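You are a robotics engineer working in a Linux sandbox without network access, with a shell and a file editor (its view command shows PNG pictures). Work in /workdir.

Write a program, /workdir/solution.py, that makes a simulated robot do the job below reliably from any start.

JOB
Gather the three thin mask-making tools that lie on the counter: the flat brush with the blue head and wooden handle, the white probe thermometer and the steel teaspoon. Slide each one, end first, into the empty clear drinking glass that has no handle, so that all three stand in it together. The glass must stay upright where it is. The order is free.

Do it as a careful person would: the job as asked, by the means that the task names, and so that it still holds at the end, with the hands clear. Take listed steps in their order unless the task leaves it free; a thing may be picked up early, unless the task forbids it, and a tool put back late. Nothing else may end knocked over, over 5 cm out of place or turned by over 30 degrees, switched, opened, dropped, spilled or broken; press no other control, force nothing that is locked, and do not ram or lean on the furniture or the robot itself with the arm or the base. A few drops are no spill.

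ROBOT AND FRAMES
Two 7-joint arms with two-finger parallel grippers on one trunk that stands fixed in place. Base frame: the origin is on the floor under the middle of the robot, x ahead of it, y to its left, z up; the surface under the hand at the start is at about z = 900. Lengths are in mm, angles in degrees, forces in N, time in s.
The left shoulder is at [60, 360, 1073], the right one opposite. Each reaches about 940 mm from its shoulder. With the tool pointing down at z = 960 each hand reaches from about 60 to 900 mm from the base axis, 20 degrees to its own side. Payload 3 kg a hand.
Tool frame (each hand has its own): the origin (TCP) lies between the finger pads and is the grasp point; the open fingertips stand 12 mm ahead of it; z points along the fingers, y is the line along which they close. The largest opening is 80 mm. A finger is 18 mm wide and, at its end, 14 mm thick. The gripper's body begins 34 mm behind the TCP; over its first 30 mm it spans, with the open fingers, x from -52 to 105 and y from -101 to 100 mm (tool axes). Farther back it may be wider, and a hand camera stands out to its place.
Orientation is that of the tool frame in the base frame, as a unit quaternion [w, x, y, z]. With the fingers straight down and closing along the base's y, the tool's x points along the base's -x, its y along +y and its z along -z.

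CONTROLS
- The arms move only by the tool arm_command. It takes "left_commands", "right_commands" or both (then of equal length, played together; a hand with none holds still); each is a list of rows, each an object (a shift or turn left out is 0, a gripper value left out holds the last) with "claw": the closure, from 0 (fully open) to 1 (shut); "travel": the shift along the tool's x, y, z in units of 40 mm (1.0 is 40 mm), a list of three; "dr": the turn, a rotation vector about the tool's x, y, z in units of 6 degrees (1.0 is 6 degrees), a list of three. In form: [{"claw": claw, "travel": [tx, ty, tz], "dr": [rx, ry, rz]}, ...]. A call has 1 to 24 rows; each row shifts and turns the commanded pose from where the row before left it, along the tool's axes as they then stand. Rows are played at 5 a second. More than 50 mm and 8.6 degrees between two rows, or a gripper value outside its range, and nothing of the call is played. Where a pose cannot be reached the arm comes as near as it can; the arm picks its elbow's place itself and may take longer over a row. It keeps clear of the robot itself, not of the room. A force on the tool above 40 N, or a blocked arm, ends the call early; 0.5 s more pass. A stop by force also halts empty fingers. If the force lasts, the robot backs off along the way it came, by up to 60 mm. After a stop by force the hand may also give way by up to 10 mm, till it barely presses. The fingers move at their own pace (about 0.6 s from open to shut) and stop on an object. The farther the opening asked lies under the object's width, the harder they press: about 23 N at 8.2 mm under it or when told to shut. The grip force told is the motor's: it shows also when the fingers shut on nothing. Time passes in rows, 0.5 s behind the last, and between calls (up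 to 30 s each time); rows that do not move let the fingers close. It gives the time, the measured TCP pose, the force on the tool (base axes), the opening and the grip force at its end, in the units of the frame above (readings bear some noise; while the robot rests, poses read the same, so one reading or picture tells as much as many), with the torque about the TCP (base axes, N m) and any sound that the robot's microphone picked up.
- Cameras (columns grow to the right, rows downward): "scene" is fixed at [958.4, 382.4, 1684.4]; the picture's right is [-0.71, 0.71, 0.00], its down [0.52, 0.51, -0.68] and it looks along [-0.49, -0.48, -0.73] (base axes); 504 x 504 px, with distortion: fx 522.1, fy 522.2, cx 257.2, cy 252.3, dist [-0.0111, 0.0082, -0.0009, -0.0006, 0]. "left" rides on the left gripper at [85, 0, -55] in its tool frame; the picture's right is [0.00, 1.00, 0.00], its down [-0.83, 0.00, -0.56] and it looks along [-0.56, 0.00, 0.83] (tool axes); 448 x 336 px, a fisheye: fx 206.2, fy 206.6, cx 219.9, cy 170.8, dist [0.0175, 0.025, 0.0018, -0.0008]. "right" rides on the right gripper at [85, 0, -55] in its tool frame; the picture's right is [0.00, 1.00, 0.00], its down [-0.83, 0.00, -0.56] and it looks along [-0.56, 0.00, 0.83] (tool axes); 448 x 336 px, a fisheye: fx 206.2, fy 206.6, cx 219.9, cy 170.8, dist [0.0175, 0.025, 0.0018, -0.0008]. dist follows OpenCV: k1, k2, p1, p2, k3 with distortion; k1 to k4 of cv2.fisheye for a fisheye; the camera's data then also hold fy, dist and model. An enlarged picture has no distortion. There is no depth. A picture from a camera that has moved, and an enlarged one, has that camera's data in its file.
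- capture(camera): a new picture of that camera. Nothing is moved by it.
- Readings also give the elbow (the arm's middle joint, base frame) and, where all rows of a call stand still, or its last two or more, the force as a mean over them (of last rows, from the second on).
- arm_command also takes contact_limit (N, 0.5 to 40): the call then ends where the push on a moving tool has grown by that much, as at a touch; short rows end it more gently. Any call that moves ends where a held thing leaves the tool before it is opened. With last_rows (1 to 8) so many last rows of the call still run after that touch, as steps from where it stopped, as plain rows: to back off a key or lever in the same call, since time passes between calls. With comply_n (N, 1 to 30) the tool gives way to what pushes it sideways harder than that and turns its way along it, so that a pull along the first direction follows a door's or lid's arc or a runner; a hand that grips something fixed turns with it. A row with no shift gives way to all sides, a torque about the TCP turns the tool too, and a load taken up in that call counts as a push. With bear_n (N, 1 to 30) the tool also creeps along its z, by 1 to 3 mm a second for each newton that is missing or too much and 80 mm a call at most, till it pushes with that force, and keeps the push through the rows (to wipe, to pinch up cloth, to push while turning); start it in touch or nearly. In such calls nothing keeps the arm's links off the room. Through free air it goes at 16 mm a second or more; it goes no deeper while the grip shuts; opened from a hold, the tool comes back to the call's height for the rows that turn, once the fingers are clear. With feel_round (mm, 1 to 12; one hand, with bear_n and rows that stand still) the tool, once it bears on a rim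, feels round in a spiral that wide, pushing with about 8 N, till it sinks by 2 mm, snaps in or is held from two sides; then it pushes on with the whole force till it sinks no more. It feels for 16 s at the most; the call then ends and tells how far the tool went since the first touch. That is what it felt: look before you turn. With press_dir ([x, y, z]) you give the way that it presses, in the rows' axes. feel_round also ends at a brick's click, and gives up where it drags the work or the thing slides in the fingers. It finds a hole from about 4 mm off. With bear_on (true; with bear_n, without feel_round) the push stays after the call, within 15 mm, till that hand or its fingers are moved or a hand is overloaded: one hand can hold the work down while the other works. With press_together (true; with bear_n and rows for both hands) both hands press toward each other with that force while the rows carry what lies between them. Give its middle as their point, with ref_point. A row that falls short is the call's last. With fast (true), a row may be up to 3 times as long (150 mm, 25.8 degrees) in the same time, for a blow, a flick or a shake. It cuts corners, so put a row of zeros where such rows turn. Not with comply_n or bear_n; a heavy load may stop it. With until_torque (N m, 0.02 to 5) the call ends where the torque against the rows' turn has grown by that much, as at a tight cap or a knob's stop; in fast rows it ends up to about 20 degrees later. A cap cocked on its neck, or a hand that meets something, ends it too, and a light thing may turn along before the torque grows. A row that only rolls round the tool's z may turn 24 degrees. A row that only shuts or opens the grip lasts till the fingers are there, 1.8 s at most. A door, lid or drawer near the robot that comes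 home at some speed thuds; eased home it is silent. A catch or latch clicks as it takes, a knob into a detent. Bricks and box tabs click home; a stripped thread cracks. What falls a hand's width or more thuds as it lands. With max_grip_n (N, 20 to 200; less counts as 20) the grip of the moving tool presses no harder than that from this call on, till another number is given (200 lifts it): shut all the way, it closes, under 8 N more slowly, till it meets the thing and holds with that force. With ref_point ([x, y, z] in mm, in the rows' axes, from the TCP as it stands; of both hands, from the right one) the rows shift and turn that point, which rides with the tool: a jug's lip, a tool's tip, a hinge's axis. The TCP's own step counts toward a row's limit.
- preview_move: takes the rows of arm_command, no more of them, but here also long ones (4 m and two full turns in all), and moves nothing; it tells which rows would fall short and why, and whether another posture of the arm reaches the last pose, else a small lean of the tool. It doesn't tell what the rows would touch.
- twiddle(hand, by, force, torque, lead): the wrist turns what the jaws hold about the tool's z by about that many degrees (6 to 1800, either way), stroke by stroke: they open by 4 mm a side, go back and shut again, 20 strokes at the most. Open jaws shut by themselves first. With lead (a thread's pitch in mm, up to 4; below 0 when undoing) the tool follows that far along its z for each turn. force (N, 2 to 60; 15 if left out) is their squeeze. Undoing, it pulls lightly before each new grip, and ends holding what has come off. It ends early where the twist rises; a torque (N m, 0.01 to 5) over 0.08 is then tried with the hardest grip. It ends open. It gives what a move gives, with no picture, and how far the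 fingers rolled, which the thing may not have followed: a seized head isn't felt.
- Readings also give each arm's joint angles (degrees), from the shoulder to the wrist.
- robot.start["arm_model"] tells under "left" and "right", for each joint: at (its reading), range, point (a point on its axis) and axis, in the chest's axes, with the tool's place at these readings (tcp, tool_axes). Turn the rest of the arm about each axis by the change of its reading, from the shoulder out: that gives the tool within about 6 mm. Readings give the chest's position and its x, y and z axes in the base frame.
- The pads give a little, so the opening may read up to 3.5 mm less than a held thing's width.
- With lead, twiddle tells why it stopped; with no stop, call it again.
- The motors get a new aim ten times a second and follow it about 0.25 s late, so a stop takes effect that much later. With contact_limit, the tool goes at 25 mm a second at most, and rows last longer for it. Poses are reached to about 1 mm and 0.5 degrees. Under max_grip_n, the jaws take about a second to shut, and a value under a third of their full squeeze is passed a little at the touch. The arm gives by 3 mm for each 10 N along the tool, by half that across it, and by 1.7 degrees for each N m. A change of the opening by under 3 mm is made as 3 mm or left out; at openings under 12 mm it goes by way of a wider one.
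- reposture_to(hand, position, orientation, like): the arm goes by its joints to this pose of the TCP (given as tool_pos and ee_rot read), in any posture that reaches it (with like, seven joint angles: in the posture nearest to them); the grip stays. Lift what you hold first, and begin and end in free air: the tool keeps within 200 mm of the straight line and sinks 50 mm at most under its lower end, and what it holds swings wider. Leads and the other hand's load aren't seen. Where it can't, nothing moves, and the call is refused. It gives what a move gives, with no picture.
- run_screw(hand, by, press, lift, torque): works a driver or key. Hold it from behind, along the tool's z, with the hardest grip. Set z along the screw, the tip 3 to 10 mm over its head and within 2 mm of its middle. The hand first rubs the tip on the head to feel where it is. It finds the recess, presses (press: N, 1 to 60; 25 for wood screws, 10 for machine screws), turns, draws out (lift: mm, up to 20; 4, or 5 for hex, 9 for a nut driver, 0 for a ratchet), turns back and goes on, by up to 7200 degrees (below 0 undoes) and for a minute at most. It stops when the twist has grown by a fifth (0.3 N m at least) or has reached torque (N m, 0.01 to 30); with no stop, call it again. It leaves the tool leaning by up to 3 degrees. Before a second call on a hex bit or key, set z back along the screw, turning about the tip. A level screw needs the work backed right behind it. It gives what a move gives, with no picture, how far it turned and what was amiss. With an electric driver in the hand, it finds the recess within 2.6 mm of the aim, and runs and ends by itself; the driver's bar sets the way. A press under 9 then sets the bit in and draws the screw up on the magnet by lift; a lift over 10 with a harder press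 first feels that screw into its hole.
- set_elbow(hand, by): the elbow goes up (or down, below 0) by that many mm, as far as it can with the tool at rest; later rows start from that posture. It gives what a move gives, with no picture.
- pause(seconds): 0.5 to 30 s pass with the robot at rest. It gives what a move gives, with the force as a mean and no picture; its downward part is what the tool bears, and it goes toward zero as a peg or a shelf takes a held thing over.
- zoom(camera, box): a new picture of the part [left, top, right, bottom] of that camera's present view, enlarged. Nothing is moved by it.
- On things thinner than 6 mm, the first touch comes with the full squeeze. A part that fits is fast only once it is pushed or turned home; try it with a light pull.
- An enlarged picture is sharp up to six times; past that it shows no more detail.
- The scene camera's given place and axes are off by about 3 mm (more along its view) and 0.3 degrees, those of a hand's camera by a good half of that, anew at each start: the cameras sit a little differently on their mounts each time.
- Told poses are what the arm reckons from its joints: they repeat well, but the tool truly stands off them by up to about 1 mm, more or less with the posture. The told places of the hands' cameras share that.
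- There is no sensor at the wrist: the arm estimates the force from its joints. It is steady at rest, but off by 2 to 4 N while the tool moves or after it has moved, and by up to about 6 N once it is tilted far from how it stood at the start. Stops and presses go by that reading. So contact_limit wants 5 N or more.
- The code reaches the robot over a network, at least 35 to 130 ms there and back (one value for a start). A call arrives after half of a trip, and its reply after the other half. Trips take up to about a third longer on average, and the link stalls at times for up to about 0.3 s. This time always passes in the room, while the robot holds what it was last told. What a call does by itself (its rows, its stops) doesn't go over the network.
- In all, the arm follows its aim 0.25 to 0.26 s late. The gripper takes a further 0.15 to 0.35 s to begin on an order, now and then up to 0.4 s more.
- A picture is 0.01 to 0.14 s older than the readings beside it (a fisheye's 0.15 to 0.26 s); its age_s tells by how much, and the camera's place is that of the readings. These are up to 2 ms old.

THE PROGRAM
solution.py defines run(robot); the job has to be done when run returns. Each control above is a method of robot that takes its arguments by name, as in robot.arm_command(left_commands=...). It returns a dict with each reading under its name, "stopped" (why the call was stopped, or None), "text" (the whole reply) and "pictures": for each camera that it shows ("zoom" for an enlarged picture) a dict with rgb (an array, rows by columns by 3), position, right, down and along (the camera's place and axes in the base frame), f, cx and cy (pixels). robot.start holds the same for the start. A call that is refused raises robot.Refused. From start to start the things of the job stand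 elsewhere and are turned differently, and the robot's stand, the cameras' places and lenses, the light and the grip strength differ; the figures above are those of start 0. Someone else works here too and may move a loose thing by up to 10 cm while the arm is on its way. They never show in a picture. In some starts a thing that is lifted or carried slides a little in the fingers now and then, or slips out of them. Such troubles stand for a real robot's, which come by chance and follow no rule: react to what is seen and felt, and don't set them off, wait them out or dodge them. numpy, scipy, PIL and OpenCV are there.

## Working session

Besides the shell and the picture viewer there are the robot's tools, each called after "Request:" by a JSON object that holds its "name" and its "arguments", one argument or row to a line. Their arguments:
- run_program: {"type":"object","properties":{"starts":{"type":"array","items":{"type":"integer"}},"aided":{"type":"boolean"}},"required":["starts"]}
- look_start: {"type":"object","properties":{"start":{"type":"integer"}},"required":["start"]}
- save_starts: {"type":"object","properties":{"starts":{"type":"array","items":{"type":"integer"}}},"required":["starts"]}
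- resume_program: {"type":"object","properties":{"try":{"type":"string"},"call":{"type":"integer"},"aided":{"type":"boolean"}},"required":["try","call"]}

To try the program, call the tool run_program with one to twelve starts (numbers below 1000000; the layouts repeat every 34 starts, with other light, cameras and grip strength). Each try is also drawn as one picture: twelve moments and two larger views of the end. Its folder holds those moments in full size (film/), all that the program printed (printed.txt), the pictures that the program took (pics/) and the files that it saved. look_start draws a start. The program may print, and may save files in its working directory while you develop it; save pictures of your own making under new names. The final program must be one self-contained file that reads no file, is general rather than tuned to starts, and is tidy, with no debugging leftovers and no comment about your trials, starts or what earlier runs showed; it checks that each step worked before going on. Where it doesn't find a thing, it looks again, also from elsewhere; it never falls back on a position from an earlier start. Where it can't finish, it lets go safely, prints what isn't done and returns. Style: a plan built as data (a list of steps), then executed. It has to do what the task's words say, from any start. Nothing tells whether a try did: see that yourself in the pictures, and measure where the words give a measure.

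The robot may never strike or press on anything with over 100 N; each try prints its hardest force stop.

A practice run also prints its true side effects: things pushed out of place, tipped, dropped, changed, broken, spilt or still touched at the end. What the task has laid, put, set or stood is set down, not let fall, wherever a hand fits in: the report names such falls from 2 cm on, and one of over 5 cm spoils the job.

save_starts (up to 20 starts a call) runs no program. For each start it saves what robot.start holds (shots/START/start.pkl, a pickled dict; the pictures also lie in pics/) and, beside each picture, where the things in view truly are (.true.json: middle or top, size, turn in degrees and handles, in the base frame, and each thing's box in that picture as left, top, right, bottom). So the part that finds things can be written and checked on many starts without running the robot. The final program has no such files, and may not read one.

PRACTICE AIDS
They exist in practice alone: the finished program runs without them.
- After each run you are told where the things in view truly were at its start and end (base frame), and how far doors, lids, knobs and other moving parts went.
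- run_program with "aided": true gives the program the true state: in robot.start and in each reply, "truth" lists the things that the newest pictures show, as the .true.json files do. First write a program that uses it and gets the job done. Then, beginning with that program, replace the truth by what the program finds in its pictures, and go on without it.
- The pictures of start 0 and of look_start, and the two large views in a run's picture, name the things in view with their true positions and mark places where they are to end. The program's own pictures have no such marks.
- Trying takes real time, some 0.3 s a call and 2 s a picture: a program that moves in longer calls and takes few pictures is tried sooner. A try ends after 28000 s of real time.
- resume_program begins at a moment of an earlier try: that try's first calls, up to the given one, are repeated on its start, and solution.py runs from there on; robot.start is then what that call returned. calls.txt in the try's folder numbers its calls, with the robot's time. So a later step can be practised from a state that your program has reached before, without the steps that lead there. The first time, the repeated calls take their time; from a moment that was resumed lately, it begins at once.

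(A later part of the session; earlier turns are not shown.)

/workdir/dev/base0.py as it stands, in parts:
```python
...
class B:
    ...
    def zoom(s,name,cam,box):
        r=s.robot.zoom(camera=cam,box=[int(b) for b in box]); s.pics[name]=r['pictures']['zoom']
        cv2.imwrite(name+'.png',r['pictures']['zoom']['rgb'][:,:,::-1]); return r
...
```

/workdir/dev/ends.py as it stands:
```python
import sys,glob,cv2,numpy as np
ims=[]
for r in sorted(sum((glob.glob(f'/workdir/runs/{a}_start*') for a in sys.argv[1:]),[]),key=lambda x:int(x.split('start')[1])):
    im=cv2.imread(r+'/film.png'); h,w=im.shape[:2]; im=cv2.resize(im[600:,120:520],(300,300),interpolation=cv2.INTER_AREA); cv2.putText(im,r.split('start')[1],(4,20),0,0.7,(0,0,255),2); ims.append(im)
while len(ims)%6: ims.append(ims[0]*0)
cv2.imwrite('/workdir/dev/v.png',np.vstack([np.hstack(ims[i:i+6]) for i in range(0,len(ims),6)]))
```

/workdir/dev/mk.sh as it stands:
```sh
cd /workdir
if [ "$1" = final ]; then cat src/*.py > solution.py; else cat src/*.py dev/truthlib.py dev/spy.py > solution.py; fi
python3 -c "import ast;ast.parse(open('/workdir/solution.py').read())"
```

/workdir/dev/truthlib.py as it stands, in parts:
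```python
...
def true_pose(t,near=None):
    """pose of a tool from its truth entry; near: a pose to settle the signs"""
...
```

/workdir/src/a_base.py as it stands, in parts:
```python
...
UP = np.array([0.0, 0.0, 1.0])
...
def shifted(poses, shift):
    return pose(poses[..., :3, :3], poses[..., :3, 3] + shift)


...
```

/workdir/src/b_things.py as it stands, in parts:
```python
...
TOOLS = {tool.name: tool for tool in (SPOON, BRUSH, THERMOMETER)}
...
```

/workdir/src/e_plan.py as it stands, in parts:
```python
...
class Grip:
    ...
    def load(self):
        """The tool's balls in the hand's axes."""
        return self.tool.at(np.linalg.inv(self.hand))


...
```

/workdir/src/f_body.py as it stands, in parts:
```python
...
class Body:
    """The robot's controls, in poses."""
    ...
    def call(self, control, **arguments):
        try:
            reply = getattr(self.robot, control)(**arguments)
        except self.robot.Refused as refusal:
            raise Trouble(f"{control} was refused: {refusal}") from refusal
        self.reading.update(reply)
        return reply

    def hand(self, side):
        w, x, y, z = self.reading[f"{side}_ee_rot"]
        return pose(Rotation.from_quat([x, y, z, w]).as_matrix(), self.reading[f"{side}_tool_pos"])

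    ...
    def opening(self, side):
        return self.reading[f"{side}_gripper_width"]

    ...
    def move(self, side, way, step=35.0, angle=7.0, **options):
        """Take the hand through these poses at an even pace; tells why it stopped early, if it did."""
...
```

View /workdir/dev/v.png

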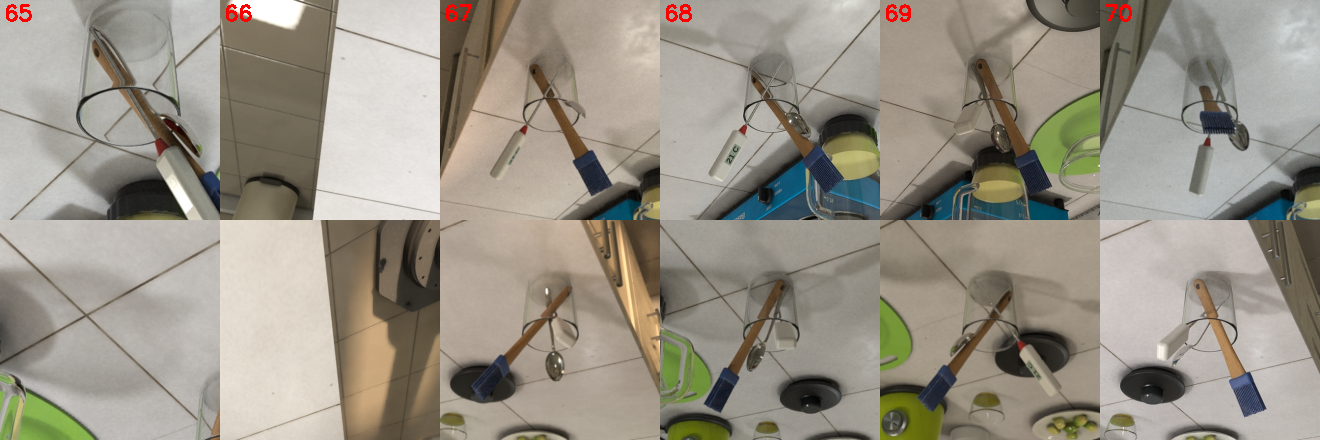

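Request:
{"name": "run_program", "arguments": {
  "starts": [71,72,73,74,75,76]
}}

```text
start 71: the program ran to its end; ended at 439 s after 165 calls; force stops 0; side effects: none; picture: runs/038_start71/film.png
truly, at the start (base frame, mm): flat brush middle [505.0, -53.0, 906.0], turned -86.0 degrees; tumbler middle [661.0, 182.0, 946.0], turned -65.0 degrees; probe thermometer middle [726.0, -394.0, 907.0], turned -44.0 degrees; teaspoon middle [607.0, 40.0, 907.0], turned -62.0 degrees; inner ring knob middle [871.0, -394.0, 958.0], turned to 0.0 degrees (shut 0.0, open 150.0)
truly, at the end (base frame, mm): flat brush middle [680.0, 210.0, 996.0], turned 48.0 degrees; tumbler middle [661.0, 182.0, 946.0], turned -65.0 degrees; probe thermometer middle [631.0, 173.0, 989.0], turned 1.0 degrees; teaspoon middle [685.0, 177.0, 971.0], turned -69.0 degrees
truly, parts that move: inner ring knob turns from 0 (shut) to 150 (open) degrees: 0 at the start, 0 to 0 on the way, 0 at the end; blender speed dial turns from 0 (shut) to 100 (open) degrees: 0 at the start, 0 to 0 on the way, 0 at the end; blender drive coupling turns from 0 (shut) to 360 (open) degrees: -0 at the start, -0 to -0 on the way, -0 at the end; outer ring knob turns from 0 (shut) to 150 (open) degrees: 0 at the start, 0 to 0 on the way, 0 at the end
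Trouble: stopped in row 7 (right hand): the held thing left the tool; the commanded pose is now the measured one
Done: all three tools stand in the glass.

start 72: the program ran to its end; ended at 521 s after 215 calls; force stops 0; side effects: none; picture: runs/038_start72/film.png
truly, at the start (base frame, mm): flat brush middle [628.0, -40.0, 906.0], turned -81.0 degrees; tumbler middle [746.0, 39.0, 946.0], turned 22.0 degrees; probe thermometer middle [722.0, -285.0, 907.0], turned -145.0 degrees; teaspoon middle [611.0, 232.0, 907.0], turned 7.0 degrees; blender lid middle [855.0, 300.0, 922.0], turned -90.0 degrees
truly, at the end (base frame, mm): flat brush middle [750.0, 68.0, 1000.0], turned -96.0 degrees; tumbler middle [747.0, 32.0, 946.0], turned 23.0 degrees; probe thermometer middle [764.0, 58.0, 1000.0], turned -83.0 degrees; teaspoon middle [769.0, 49.0, 972.0], turned -19.0 degrees
truly, parts that move: inner ring knob turns from 0 (shut) to 150 (open) degrees: 0 at the start, 0 to 0 on the way, 0 at the end; blender speed dial turns from 0 (shut) to 100 (open) degrees: 0 at the start, 0 to 0 on the way, 0 at the end; right cupboard door turns from 0 (shut) to 108 (open) degrees: 0 at the start, 0 to 0 on the way, 0 at the end; outer ring knob turns from 0 (shut) to 150 (open) degrees: 0 at the start, 0 to 0 on the way, 0 at the end
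Trouble: stopped in row 4 (right hand): the held thing left the tool; the commanded pose is now the measured one
Trouble: stopped in row 4 (left hand): the held thing left the tool; the commanded pose is now the measured one
Done: all three tools stand in the glass.

start 73: the program ran to its end; ended at 876 s after 484 calls; force stops 0; side effects: teaspoon was dropped, not set down; picture: runs/038_start73/film.png
truly, at the start (base frame, mm): flat brush middle [803.0, -89.0, 906.0], turned 43.0 degrees; tumbler middle [788.0, 76.0, 946.0], turned -20.0 degrees; probe thermometer middle [792.0, -448.0, 907.0], turned -148.0 degrees; teaspoon middle [785.0, 220.0, 907.0], turned -98.0 degrees
truly, at the end (base frame, mm): flat brush middle [789.0, 110.0, 997.0], turned 78.0 degrees; tumbler middle [788.0, 76.0, 946.0], turned -20.0 degrees; probe thermometer middle [769.0, 50.0, 990.0], turned 31.0 degrees; teaspoon middle [906.0, 54.0, 907.0], turned -103.0 degrees
truly, parts that move: blender speed dial turns from 0 (shut) to 100 (open) degrees: 0 at the start, 0 to 0 on the way, 0 at the end; inner ring knob turns from 0 (shut) to 150 (open) degrees: 0 at the start, 0 to 0 on the way, 0 at the end; outer ring knob turns from 0 (shut) to 150 (open) degrees: 0 at the start, 0 to 0 on the way, 0 at the end
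Trouble: stopped in row 5 (left hand): the held thing left the tool; the commanded pose is now the measured one
Trouble: no hand can get at the teaspoon where it lies
Trouble: no hand can get at the teaspoon where it lies
Trouble: no grip suits the teaspoon where it lies
Trouble: no hand can get at the teaspoon where it lies
Trouble: no hand can get at the teaspoon where it lies
Trouble: no hand can get at the teaspoon where it lies
Trouble: no hand can get at the teaspoon where it lies
Trouble: no hand can get at the teaspoon where it lies
Trouble: no hand can get at the teaspoon where it lies
Trouble: no hand can get at the teaspoon where it lies
Trouble: no hand can get at the teaspoon where it lies
Trouble: no hand can get at the teaspoon where it lies
Trouble: no hand can get at the teaspoon where it lies
Trouble: no hand can get at the teaspoon where it lies
Trouble: no hand can get at the teaspoon where it lies
Not seen to stand in the glass: teaspoon

start 74: the program ran to its end; ended at 355 s after 141 calls; force stops 0; side effects: none; picture: runs/038_start74/film.png
truly, at the start (base frame, mm): flat brush middle [632.0, -70.0, 906.0], turned -39.0 degrees; tumbler middle [792.0, 14.0, 946.0], turned -128.0 degrees; probe thermometer middle [787.0, -349.0, 907.0], turned -43.0 degrees; teaspoon middle [619.0, 412.0, 907.0], turned 137.0 degrees; blender lid middle [855.0, 250.0, 922.0], turned -90.0 degrees
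truly, at the end (base frame, mm): flat brush middle [824.0, 24.0, 1000.0], turned 37.0 degrees; tumbler middle [792.0, 14.0, 946.0], turned -128.0 degrees; probe thermometer middle [802.0, 30.0, 996.0], turned -131.0 degrees; teaspoon middle [796.0, 28.0, 970.0], turned 37.0 degrees
truly, parts that move: left cupboard door turns from 0 (shut) to 108 (open) degrees: 0 at the start, 0 to 0 on the way, 0 at the end; blender speed dial turns from 0 (shut) to 100 (open) degrees: 0 at the start, 0 to 0 on the way, 0 at the end; inner ring knob turns from 0 (shut) to 150 (open) degrees: 0 at the start, 0 to 0 on the way, 0 at the end; right cupboard door turns from 0 (shut) to 108 (open) degrees: 0 at the start, 0 to 0 on the way, 0 at the end; outer ring knob turns from 0 (shut) to 150 (open) degrees: 0 at the start, 0 to 0 on the way, 0 at the end
Done: all three tools stand in the glass.

start 75: the program ran to its end; ended at 532 s after 219 calls; force stops 0; side effects: none; picture: runs/038_start75/film.png
truly, at the start (base frame, mm): flat brush middle [658.0, -264.0, 906.0], turned 179.0 degrees; tumbler middle [734.0, 118.0, 946.0], turned 14.0 degrees; probe thermometer middle [632.0, 11.0, 907.0], turned 172.0 degrees; teaspoon middle [611.0, 415.0, 907.0], turned 30.0 degrees
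truly, at the end (base frame, mm): flat brush middle [744.0, 152.0, 998.0], turned 89.0 degrees; tumbler middle [734.0, 119.0, 946.0], turned 14.0 degrees; probe thermometer middle [713.0, 95.0, 990.0], turned 67.0 degrees; teaspoon middle [744.0, 114.0, 969.0], turned 0.0 degrees
truly, parts that move: left cupboard door turns from 0 (shut) to 108 (open) degrees: 0 at the start, 0 to 0 on the way, 0 at the end; blender speed dial turns from 0 (shut) to 100 (open) degrees: 0 at the start, 0 to 0 on the way, 0 at the end; inner ring knob turns from 0 (shut) to 150 (open) degrees: 0 at the start, 0 to 0 on the way, 0 at the end; right cupboard door turns from 0 (shut) to 108 (open) degrees: 0 at the start, 0 to 0 on the way, 0 at the end
Trouble: stopped in row 4 (left hand): the held thing left the tool; the commanded pose is now the measured one
Trouble: stopped in row 5 (left hand): the held thing left the tool; the commanded pose is now the measured one
Done: all three tools stand in the glass.

start 76: the program ran to its end; ended at 607 s after 266 calls; force stops 0; side effects: none; picture: runs/038_start76/film.png
truly, at the start (base frame, mm): flat brush middle [808.0, -54.0, 906.0], turned 92.0 degrees; tumbler middle [655.0, 38.0, 946.0], turned -159.0 degrees; probe thermometer middle [725.0, -306.0, 907.0], turned -49.0 degrees; teaspoon middle [627.0, 337.0, 907.0], turned -121.0 degrees; blender lid middle [855.0, 250.0, 922.0], turned -90.0 degrees
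truly, at the end (base frame, mm): flat brush middle [631.0, 11.0, 997.0], turned -121.0 degrees; tumbler middle [654.0, 36.0, 946.0], turned -159.0 degrees; probe thermometer middle [655.0, 4.0, 990.0], turned 73.0 degrees; teaspoon middle [667.0, 43.0, 967.0], turned -131.0 degrees
truly, parts that move: left cupboard door turns from 0 (shut) to 108 (open) degrees: 0 at the start, 0 to 0 on the way, 0 at the end; blender speed dial turns from 0 (shut) to 100 (open) degrees: 0 at the start, 0 to 0 on the way, 0 at the end; inner ring knob turns from 0 (shut) to 150 (open) degrees: 0 at the start, 0 to 0 on the way, 0 at the end; right cupboard door turns from 0 (shut) to 108 (open) degrees: 0 at the start, 0 to 0 on the way, 0 at the end
Trouble: stopped in row 22 (left hand): the held thing left the tool; the commanded pose is now the measured one
Trouble: stopped in row 4 (left hand): the held thing left the tool; the commanded pose is now the measured one
Trouble: stopped in row 4 (right hand): the held thing left the tool; the commanded pose is now the measured one
Done: all three tools stand in the glass.
```

```bash
cd /workdir; md5sum solution.py; python3 dev/ends.py 037 038; grep -n -B6 -A1 pause runs/038_start73/calls.txt | sed -n 1,24p | cut -d' ' -f1- | tr '\n' ';'
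```

```text
743b81a72b859d0af2d47665c66bd6e7  solution.py
1:1 1.6 s pause;2-2 3.0 s arm_command;--;44-44 72.0 s zoom;45-45 72.4 s zoom;46-46 73.0 s zoom;47-47 73.3 s zoom;48-48 73.6 s zoom;49-49 77.1 s arm_command;50:50 78.6 s pause;51-51 80.4 s arm_command;--;75-75 113.8 s zoom;76-76 119.2 s arm_command;77-77 122.0 s arm_command;78-78 122.0 s zoom;79-79 122.4 s zoom;80-80 122.7 s zoom;81:81 127.7 s pause;82-82 130.5 s arm_command;--;104-104 165.3 s zoom;105-105 170.5 s arm_command;106-106 173.2 s arm_command;
```

View /workdir/dev/v.png

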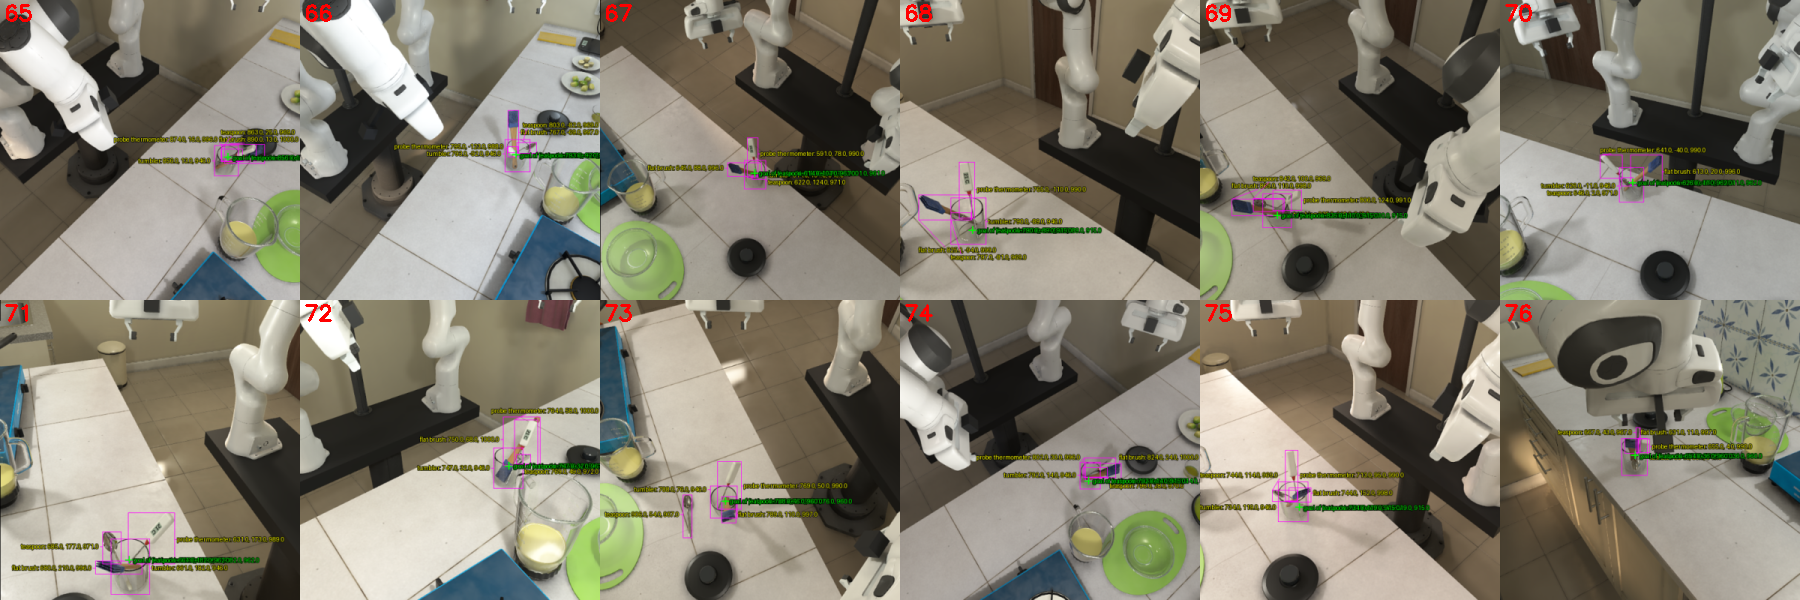

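View /workdir/runs/038_start73/film.png

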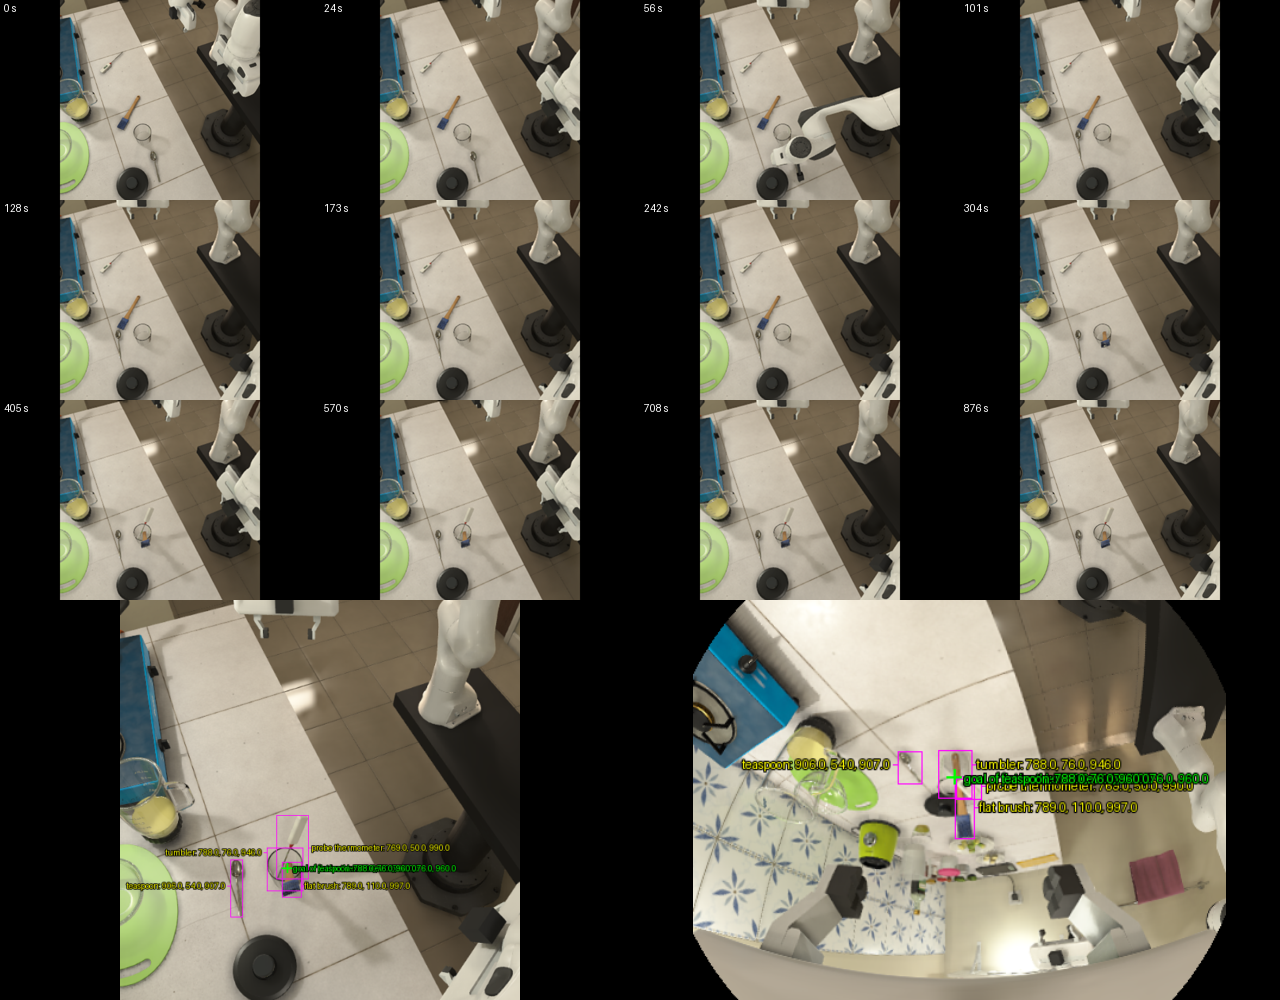

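```bash
cd /workdir; sed -n 30,50p runs/038_start73/calls.txt | tr '\n' ';'; echo; python3 - <<'E'
import glob,json,cv2,numpy as np
fs=sorted(glob.glob('/workdir/runs/038_start73/pics/*_zoom.png'),key=lambda f:int(f.split('/')[-1].split('_')[0]))
print([f.split('/')[-1][:3] for f in fs[:45]])
j=json.load(open(fs[20].replace('.png','.json'))); print({k:(v if len(str(v))<50 else '...') for k,v in j.items()})
E
```

```text
30 48.8 s arm_command;31 51.9 s arm_command;32 51.9 s zoom;33 55.6 s arm_command;34 57.4 s arm_command;35 59.8 s arm_command;36 60.6 s arm_command;37 60.6 s zoom;38 62.9 s arm_command;39 64.2 s arm_command;40 64.3 s zoom;41 64.7 s zoom;42 65.0 s zoom;43 72.0 s arm_command;44 72.0 s zoom;45 72.4 s zoom;46 73.0 s zoom;47 73.3 s zoom;48 73.6 s zoom;49 77.1 s arm_command;50 78.6 s pause;
['004', '005', '007', '008', '009', '010', '011', '012', '013', '014', '016', '017', '018', '020', '021', '022', '023', '025', '026', '028', '029', '033', '034', '035', '039', '045', '049', '050', '051', '054', '055', '056', '057', '058', '067', '068', '069', '070', '072', '073', '074', '075', '076', '077', '078']
{'position': [450.0, -259.8, 1349.6], 'right': [-0.0033, 1.0, -0.0025], 'down': [0.7403, 0.0042, 0.6723], 'along': [0.6723, 0.0004, -0.7403], 'f': 919.3, 'cx': -593.8, 'cy': 328.8, 'age_s': 0.211}
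```

```bash
cd /workdir; python3 - <<'E'
import cv2,numpy as np
ims=[]
for n in ('039','049','050','051','054','055','056','057','058'):
    im=cv2.resize(cv2.imread(f'runs/038_start73/pics/{n}_zoom.png'),(400,400)); cv2.putText(im,n,(4,20),0,0.7,(0,0,255),2); ims.append(im)
import glob; print([f.split('/')[-1] for f in sorted(glob.glob('runs/038_start73/pics/0[45]*.png'))])
cv2.imwrite('dev/v.png',np.hstack([ims[i] for i in (0,2,7,8)]))
E
```

```text
['045_zoom.png', '049_zoom.png', '050_zoom.png', '051_zoom.png', '054_zoom.png', '055_zoom.png', '056_zoom.png', '057_zoom.png', '058_zoom.png']
```

View /workdir/dev/v.png

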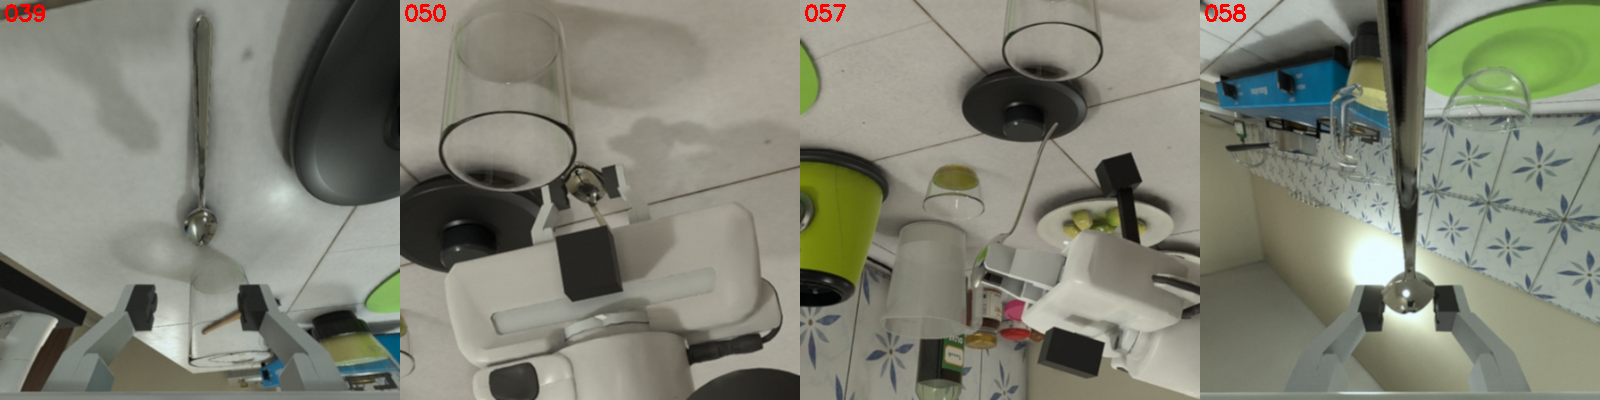

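```bash
cd /workdir; cat > dev/x_hold.py <<'E'

np.set_printoptions(precision=1,suppress=True,linewidth=200)
def run(robot):
    body=Body(robot); side='left'; r=body.call('pause',seconds=0.5); H0=body.hand(side); print('hand',H0[:3,3],'x',H0[:3,0]*10,'z',H0[:3,2]*10)
    def log(what,stop=None):
        T={t['name']:t for t in robot.zoom(camera=side,box=[100,50,340,290]).get('truth') or []}; t=T.get('teaspoon'); H=body.hand(side)
        print(what,body.reading['time_s'],'w',body.opening(side),'F',body.reading[side+'_gripper_force'],t and ((np.array(t['centre'])-H[:3,3])@H[:3,:3],t['yaw'],t['tilt']),stop and stop[:60])
    log('first')
    for i in range(2): body.call('pause',seconds=4); log('pause')
    for i in range(5):
        for d in (-30,20):
            s=body.move(side,shifted(H0,d*UP),step=12); log(f'move{d}',s)
            if s: return
E
cat src/a_base.py src/f_body.py dev/x_hold.py > solution.py
```

```text
(no output)
```

Request:
{"name": "resume_program", "arguments": {
  "try": "038_start73",
  "call": 48,
  "aided": true
}}

```text
start 73: the program ran to its end; ended at 100 s after 26 calls; force stops 0; side effects: teaspoon is still touched; picture: runs/039_start73/film.png
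truly, at the start (base frame, mm): flat brush middle [803.0, -89.0, 906.0], turned 43.0 degrees; tumbler middle [788.0, 76.0, 946.0], turned -20.0 degrees; probe thermometer middle [792.0, -448.0, 907.0], turned -148.0 degrees; teaspoon middle [785.0, 220.0, 907.0], turned -98.0 degrees
truly, at the end (base frame, mm): flat brush middle [803.0, -89.0, 906.0], turned 43.0 degrees; tumbler middle [788.0, 76.0, 946.0], turned -20.0 degrees; probe thermometer middle [792.0, -448.0, 907.0], turned -148.0 degrees; teaspoon middle [820.0, 84.0, 1130.0], turned -21.0 degrees; blender lid middle [905.0, 250.0, 922.0], turned -90.0 degrees; blender jug middle [1011.0, -167.0, 1011.0], turned -15.0 degrees; glass mixing bowl middle [1176.0, -22.0, 941.0], turned -90.0 degrees; oval chopping board middle [1169.0, -2.0, 902.0], turned -90.0 degrees; blender speed dial middle [1207.0, 232.0, 985.0], turned to 0.0 degrees (shut 0.0, open 100.0)
truly, parts that move: blender speed dial turns from 0 (shut) to 100 (open) degrees: 0 at the start, 0 to 0 on the way, 0 at the end
hand [ 832.4   82.5 1156.6] x [-2.8  0.2 -9.6] z [ 7.6 -6.1 -2.3]
first 74.7 w 27.1 F 40.6 (array([48.5,  0.3, -0.1]), -20.0, 65) None
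pause 79.4 w 27.1 F 40.1 (array([48.5,  0.3, -0.1]), -20.0, 65) None
pause 84.0 w 27.1 F 39.8 (array([48.4,  0.2, -0.2]), -20.0, 65) None
move-30 85.2 w 27.1 F 40.3 (array([47.8,  1. ,  0.1]), -20.0, 65) None
move20 86.8 w 27.1 F 40.5 (array([48.3,  0.7,  0.6]), -21.0, 65) None
move-30 88.5 w 27.1 F 40.2 (array([48.5,  0.9,  0.3]), -21.0, 65) None
move20 90.2 w 27.1 F 39.9 (array([48.7,  0.7,  0.2]), -21.0, 65) None
move-30 91.8 w 27.1 F 39.5 (array([48.3,  0.4,  0.7]), -21.0, 65) None
move20 93.4 w 27.1 F 39.9 (array([47.7,  1.1,  0.9]), -21.0, 65) None
move-30 95.0 w 27.1 F 39.8 (array([47.7,  0.9,  0.6]), -21.0, 65) None
move20 96.6 w 27.1 F 40.0 (array([48.5,  1.3,  0.9]), -21.0, 65) None
move-30 98.2 w 27.1 F 39.8 (array([48.7,  1. ,  0.8]), -21.0, 65) None
move20 99.8 w 27.1 F 40.3 (array([47.7,  0.5,  0.4]), -21.0, 66) None
```

```bash
cd /workdir; sh dev/mk.sh final; cd dev; export OMP_NUM_THREADS=1 OPENBLAS_NUM_THREADS=1; cat > t33.py <<'E'
from vis import *
np.set_printoptions(precision=0,suppress=True,linewidth=200)
N=Counter()
for r in sorted(glob.glob('/workdir/runs/01[5-9]_start*')+glob.glob('/workdir/runs/02[0138]_start*')+glob.glob('/workdir/runs/030_start*')):
    prev=None; out=[]
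    for f in sorted(glob.glob(r+'/log*_straddled.pkl')+glob.glob(r+'/log*_look_at_held.pkl')):
        d=pickle.load(open(f,'rb')); side,x,end,gh=d['grip']; H=d['hands'][side]; tool=TOOLS[d['tool']]; t=d['truth'][tool.name]
        at=H@np.linalg.inv(gh); P=true_pose(t,at); loc=(np.linalg.inv(P)@H)   # hand in the tool's axes
        cur=np.array([loc[0,3],loc[2,3],np.degrees(np.arcsin(loc[0,2]))])
        if d['kind']!='straddled' and prev is not None:
            dlt=cur-prev[0]; N[tool.name[:5],prev[1]]+=1
            if abs(dlt[0])>3.5 or abs(dlt[1])>4.5: out.append(f"{tool.name[0].upper()}{x:.0f}{'L' if prev[1]=='straddled' else 'C'}{dlt}")
        prev=cur,d['kind']
    if out: print(r[-11:],' '.join(out))
print(N)
E
python3 t33.py
```

```text
015_start38 F53C[ 5. -0. -2.]
015_start40 F53C[ 4.  0. -3.]
016_start49 T-25L[12. 46. -0.]
016_start50 F53C[ 4.  0. -4.] P-60C[-0.  7. -2.]
018_start49 T-57L[ -3. -20.  11.] T-57C[ 1.  9. 10.]
019_start43 P-60C[-7. -0.  2.]
019_start52 T-12L[-1. -8.  6.]
020_start54 T-57L[-1. -8.  4.] P-60L[ 10.  35. -13.] P-60C[-14. -28.  26.]
020_start57 T-57L[-0. -8.  4.]
021_start60 T-57L[-1. -8.  4.]
023_start62 P-80L[ 3. 15. -4.] P-80C[ -4. -14.   9.] P-80C[ -2. -10.   6.] P-60C[-2.  6. -0.]
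028_start62 T-28L[ 20.  32. -26.]
030_start62 T-57L[ -3. -22.  15.]
Counter({('teasp', 'straddled'): 53, ('probe', 'look_at_held'): 41, ('teasp', 'look_at_held'): 38, ('flat ', 'look_at_held'): 37, ('flat ', 'straddled'): 36, ('probe', 'straddled'): 36})
```

```bash
cd /workdir && md5sum solution.py dev/final_v1.py && wc -l solution.py && ls && grep -n "open(\|imwrite\|pickle\|truth\|np.save\|np.load" solution.py | head; grep -n -i "start 0\|trial\|earlier run\|debug" solution.py | head
```

```text
743b81a72b859d0af2d47665c66bd6e7  solution.py
743b81a72b859d0af2d47665c66bd6e7  dev/final_v1.py
1729 solution.py
dev
pics
runs
shots
solution.py
src
start0
```

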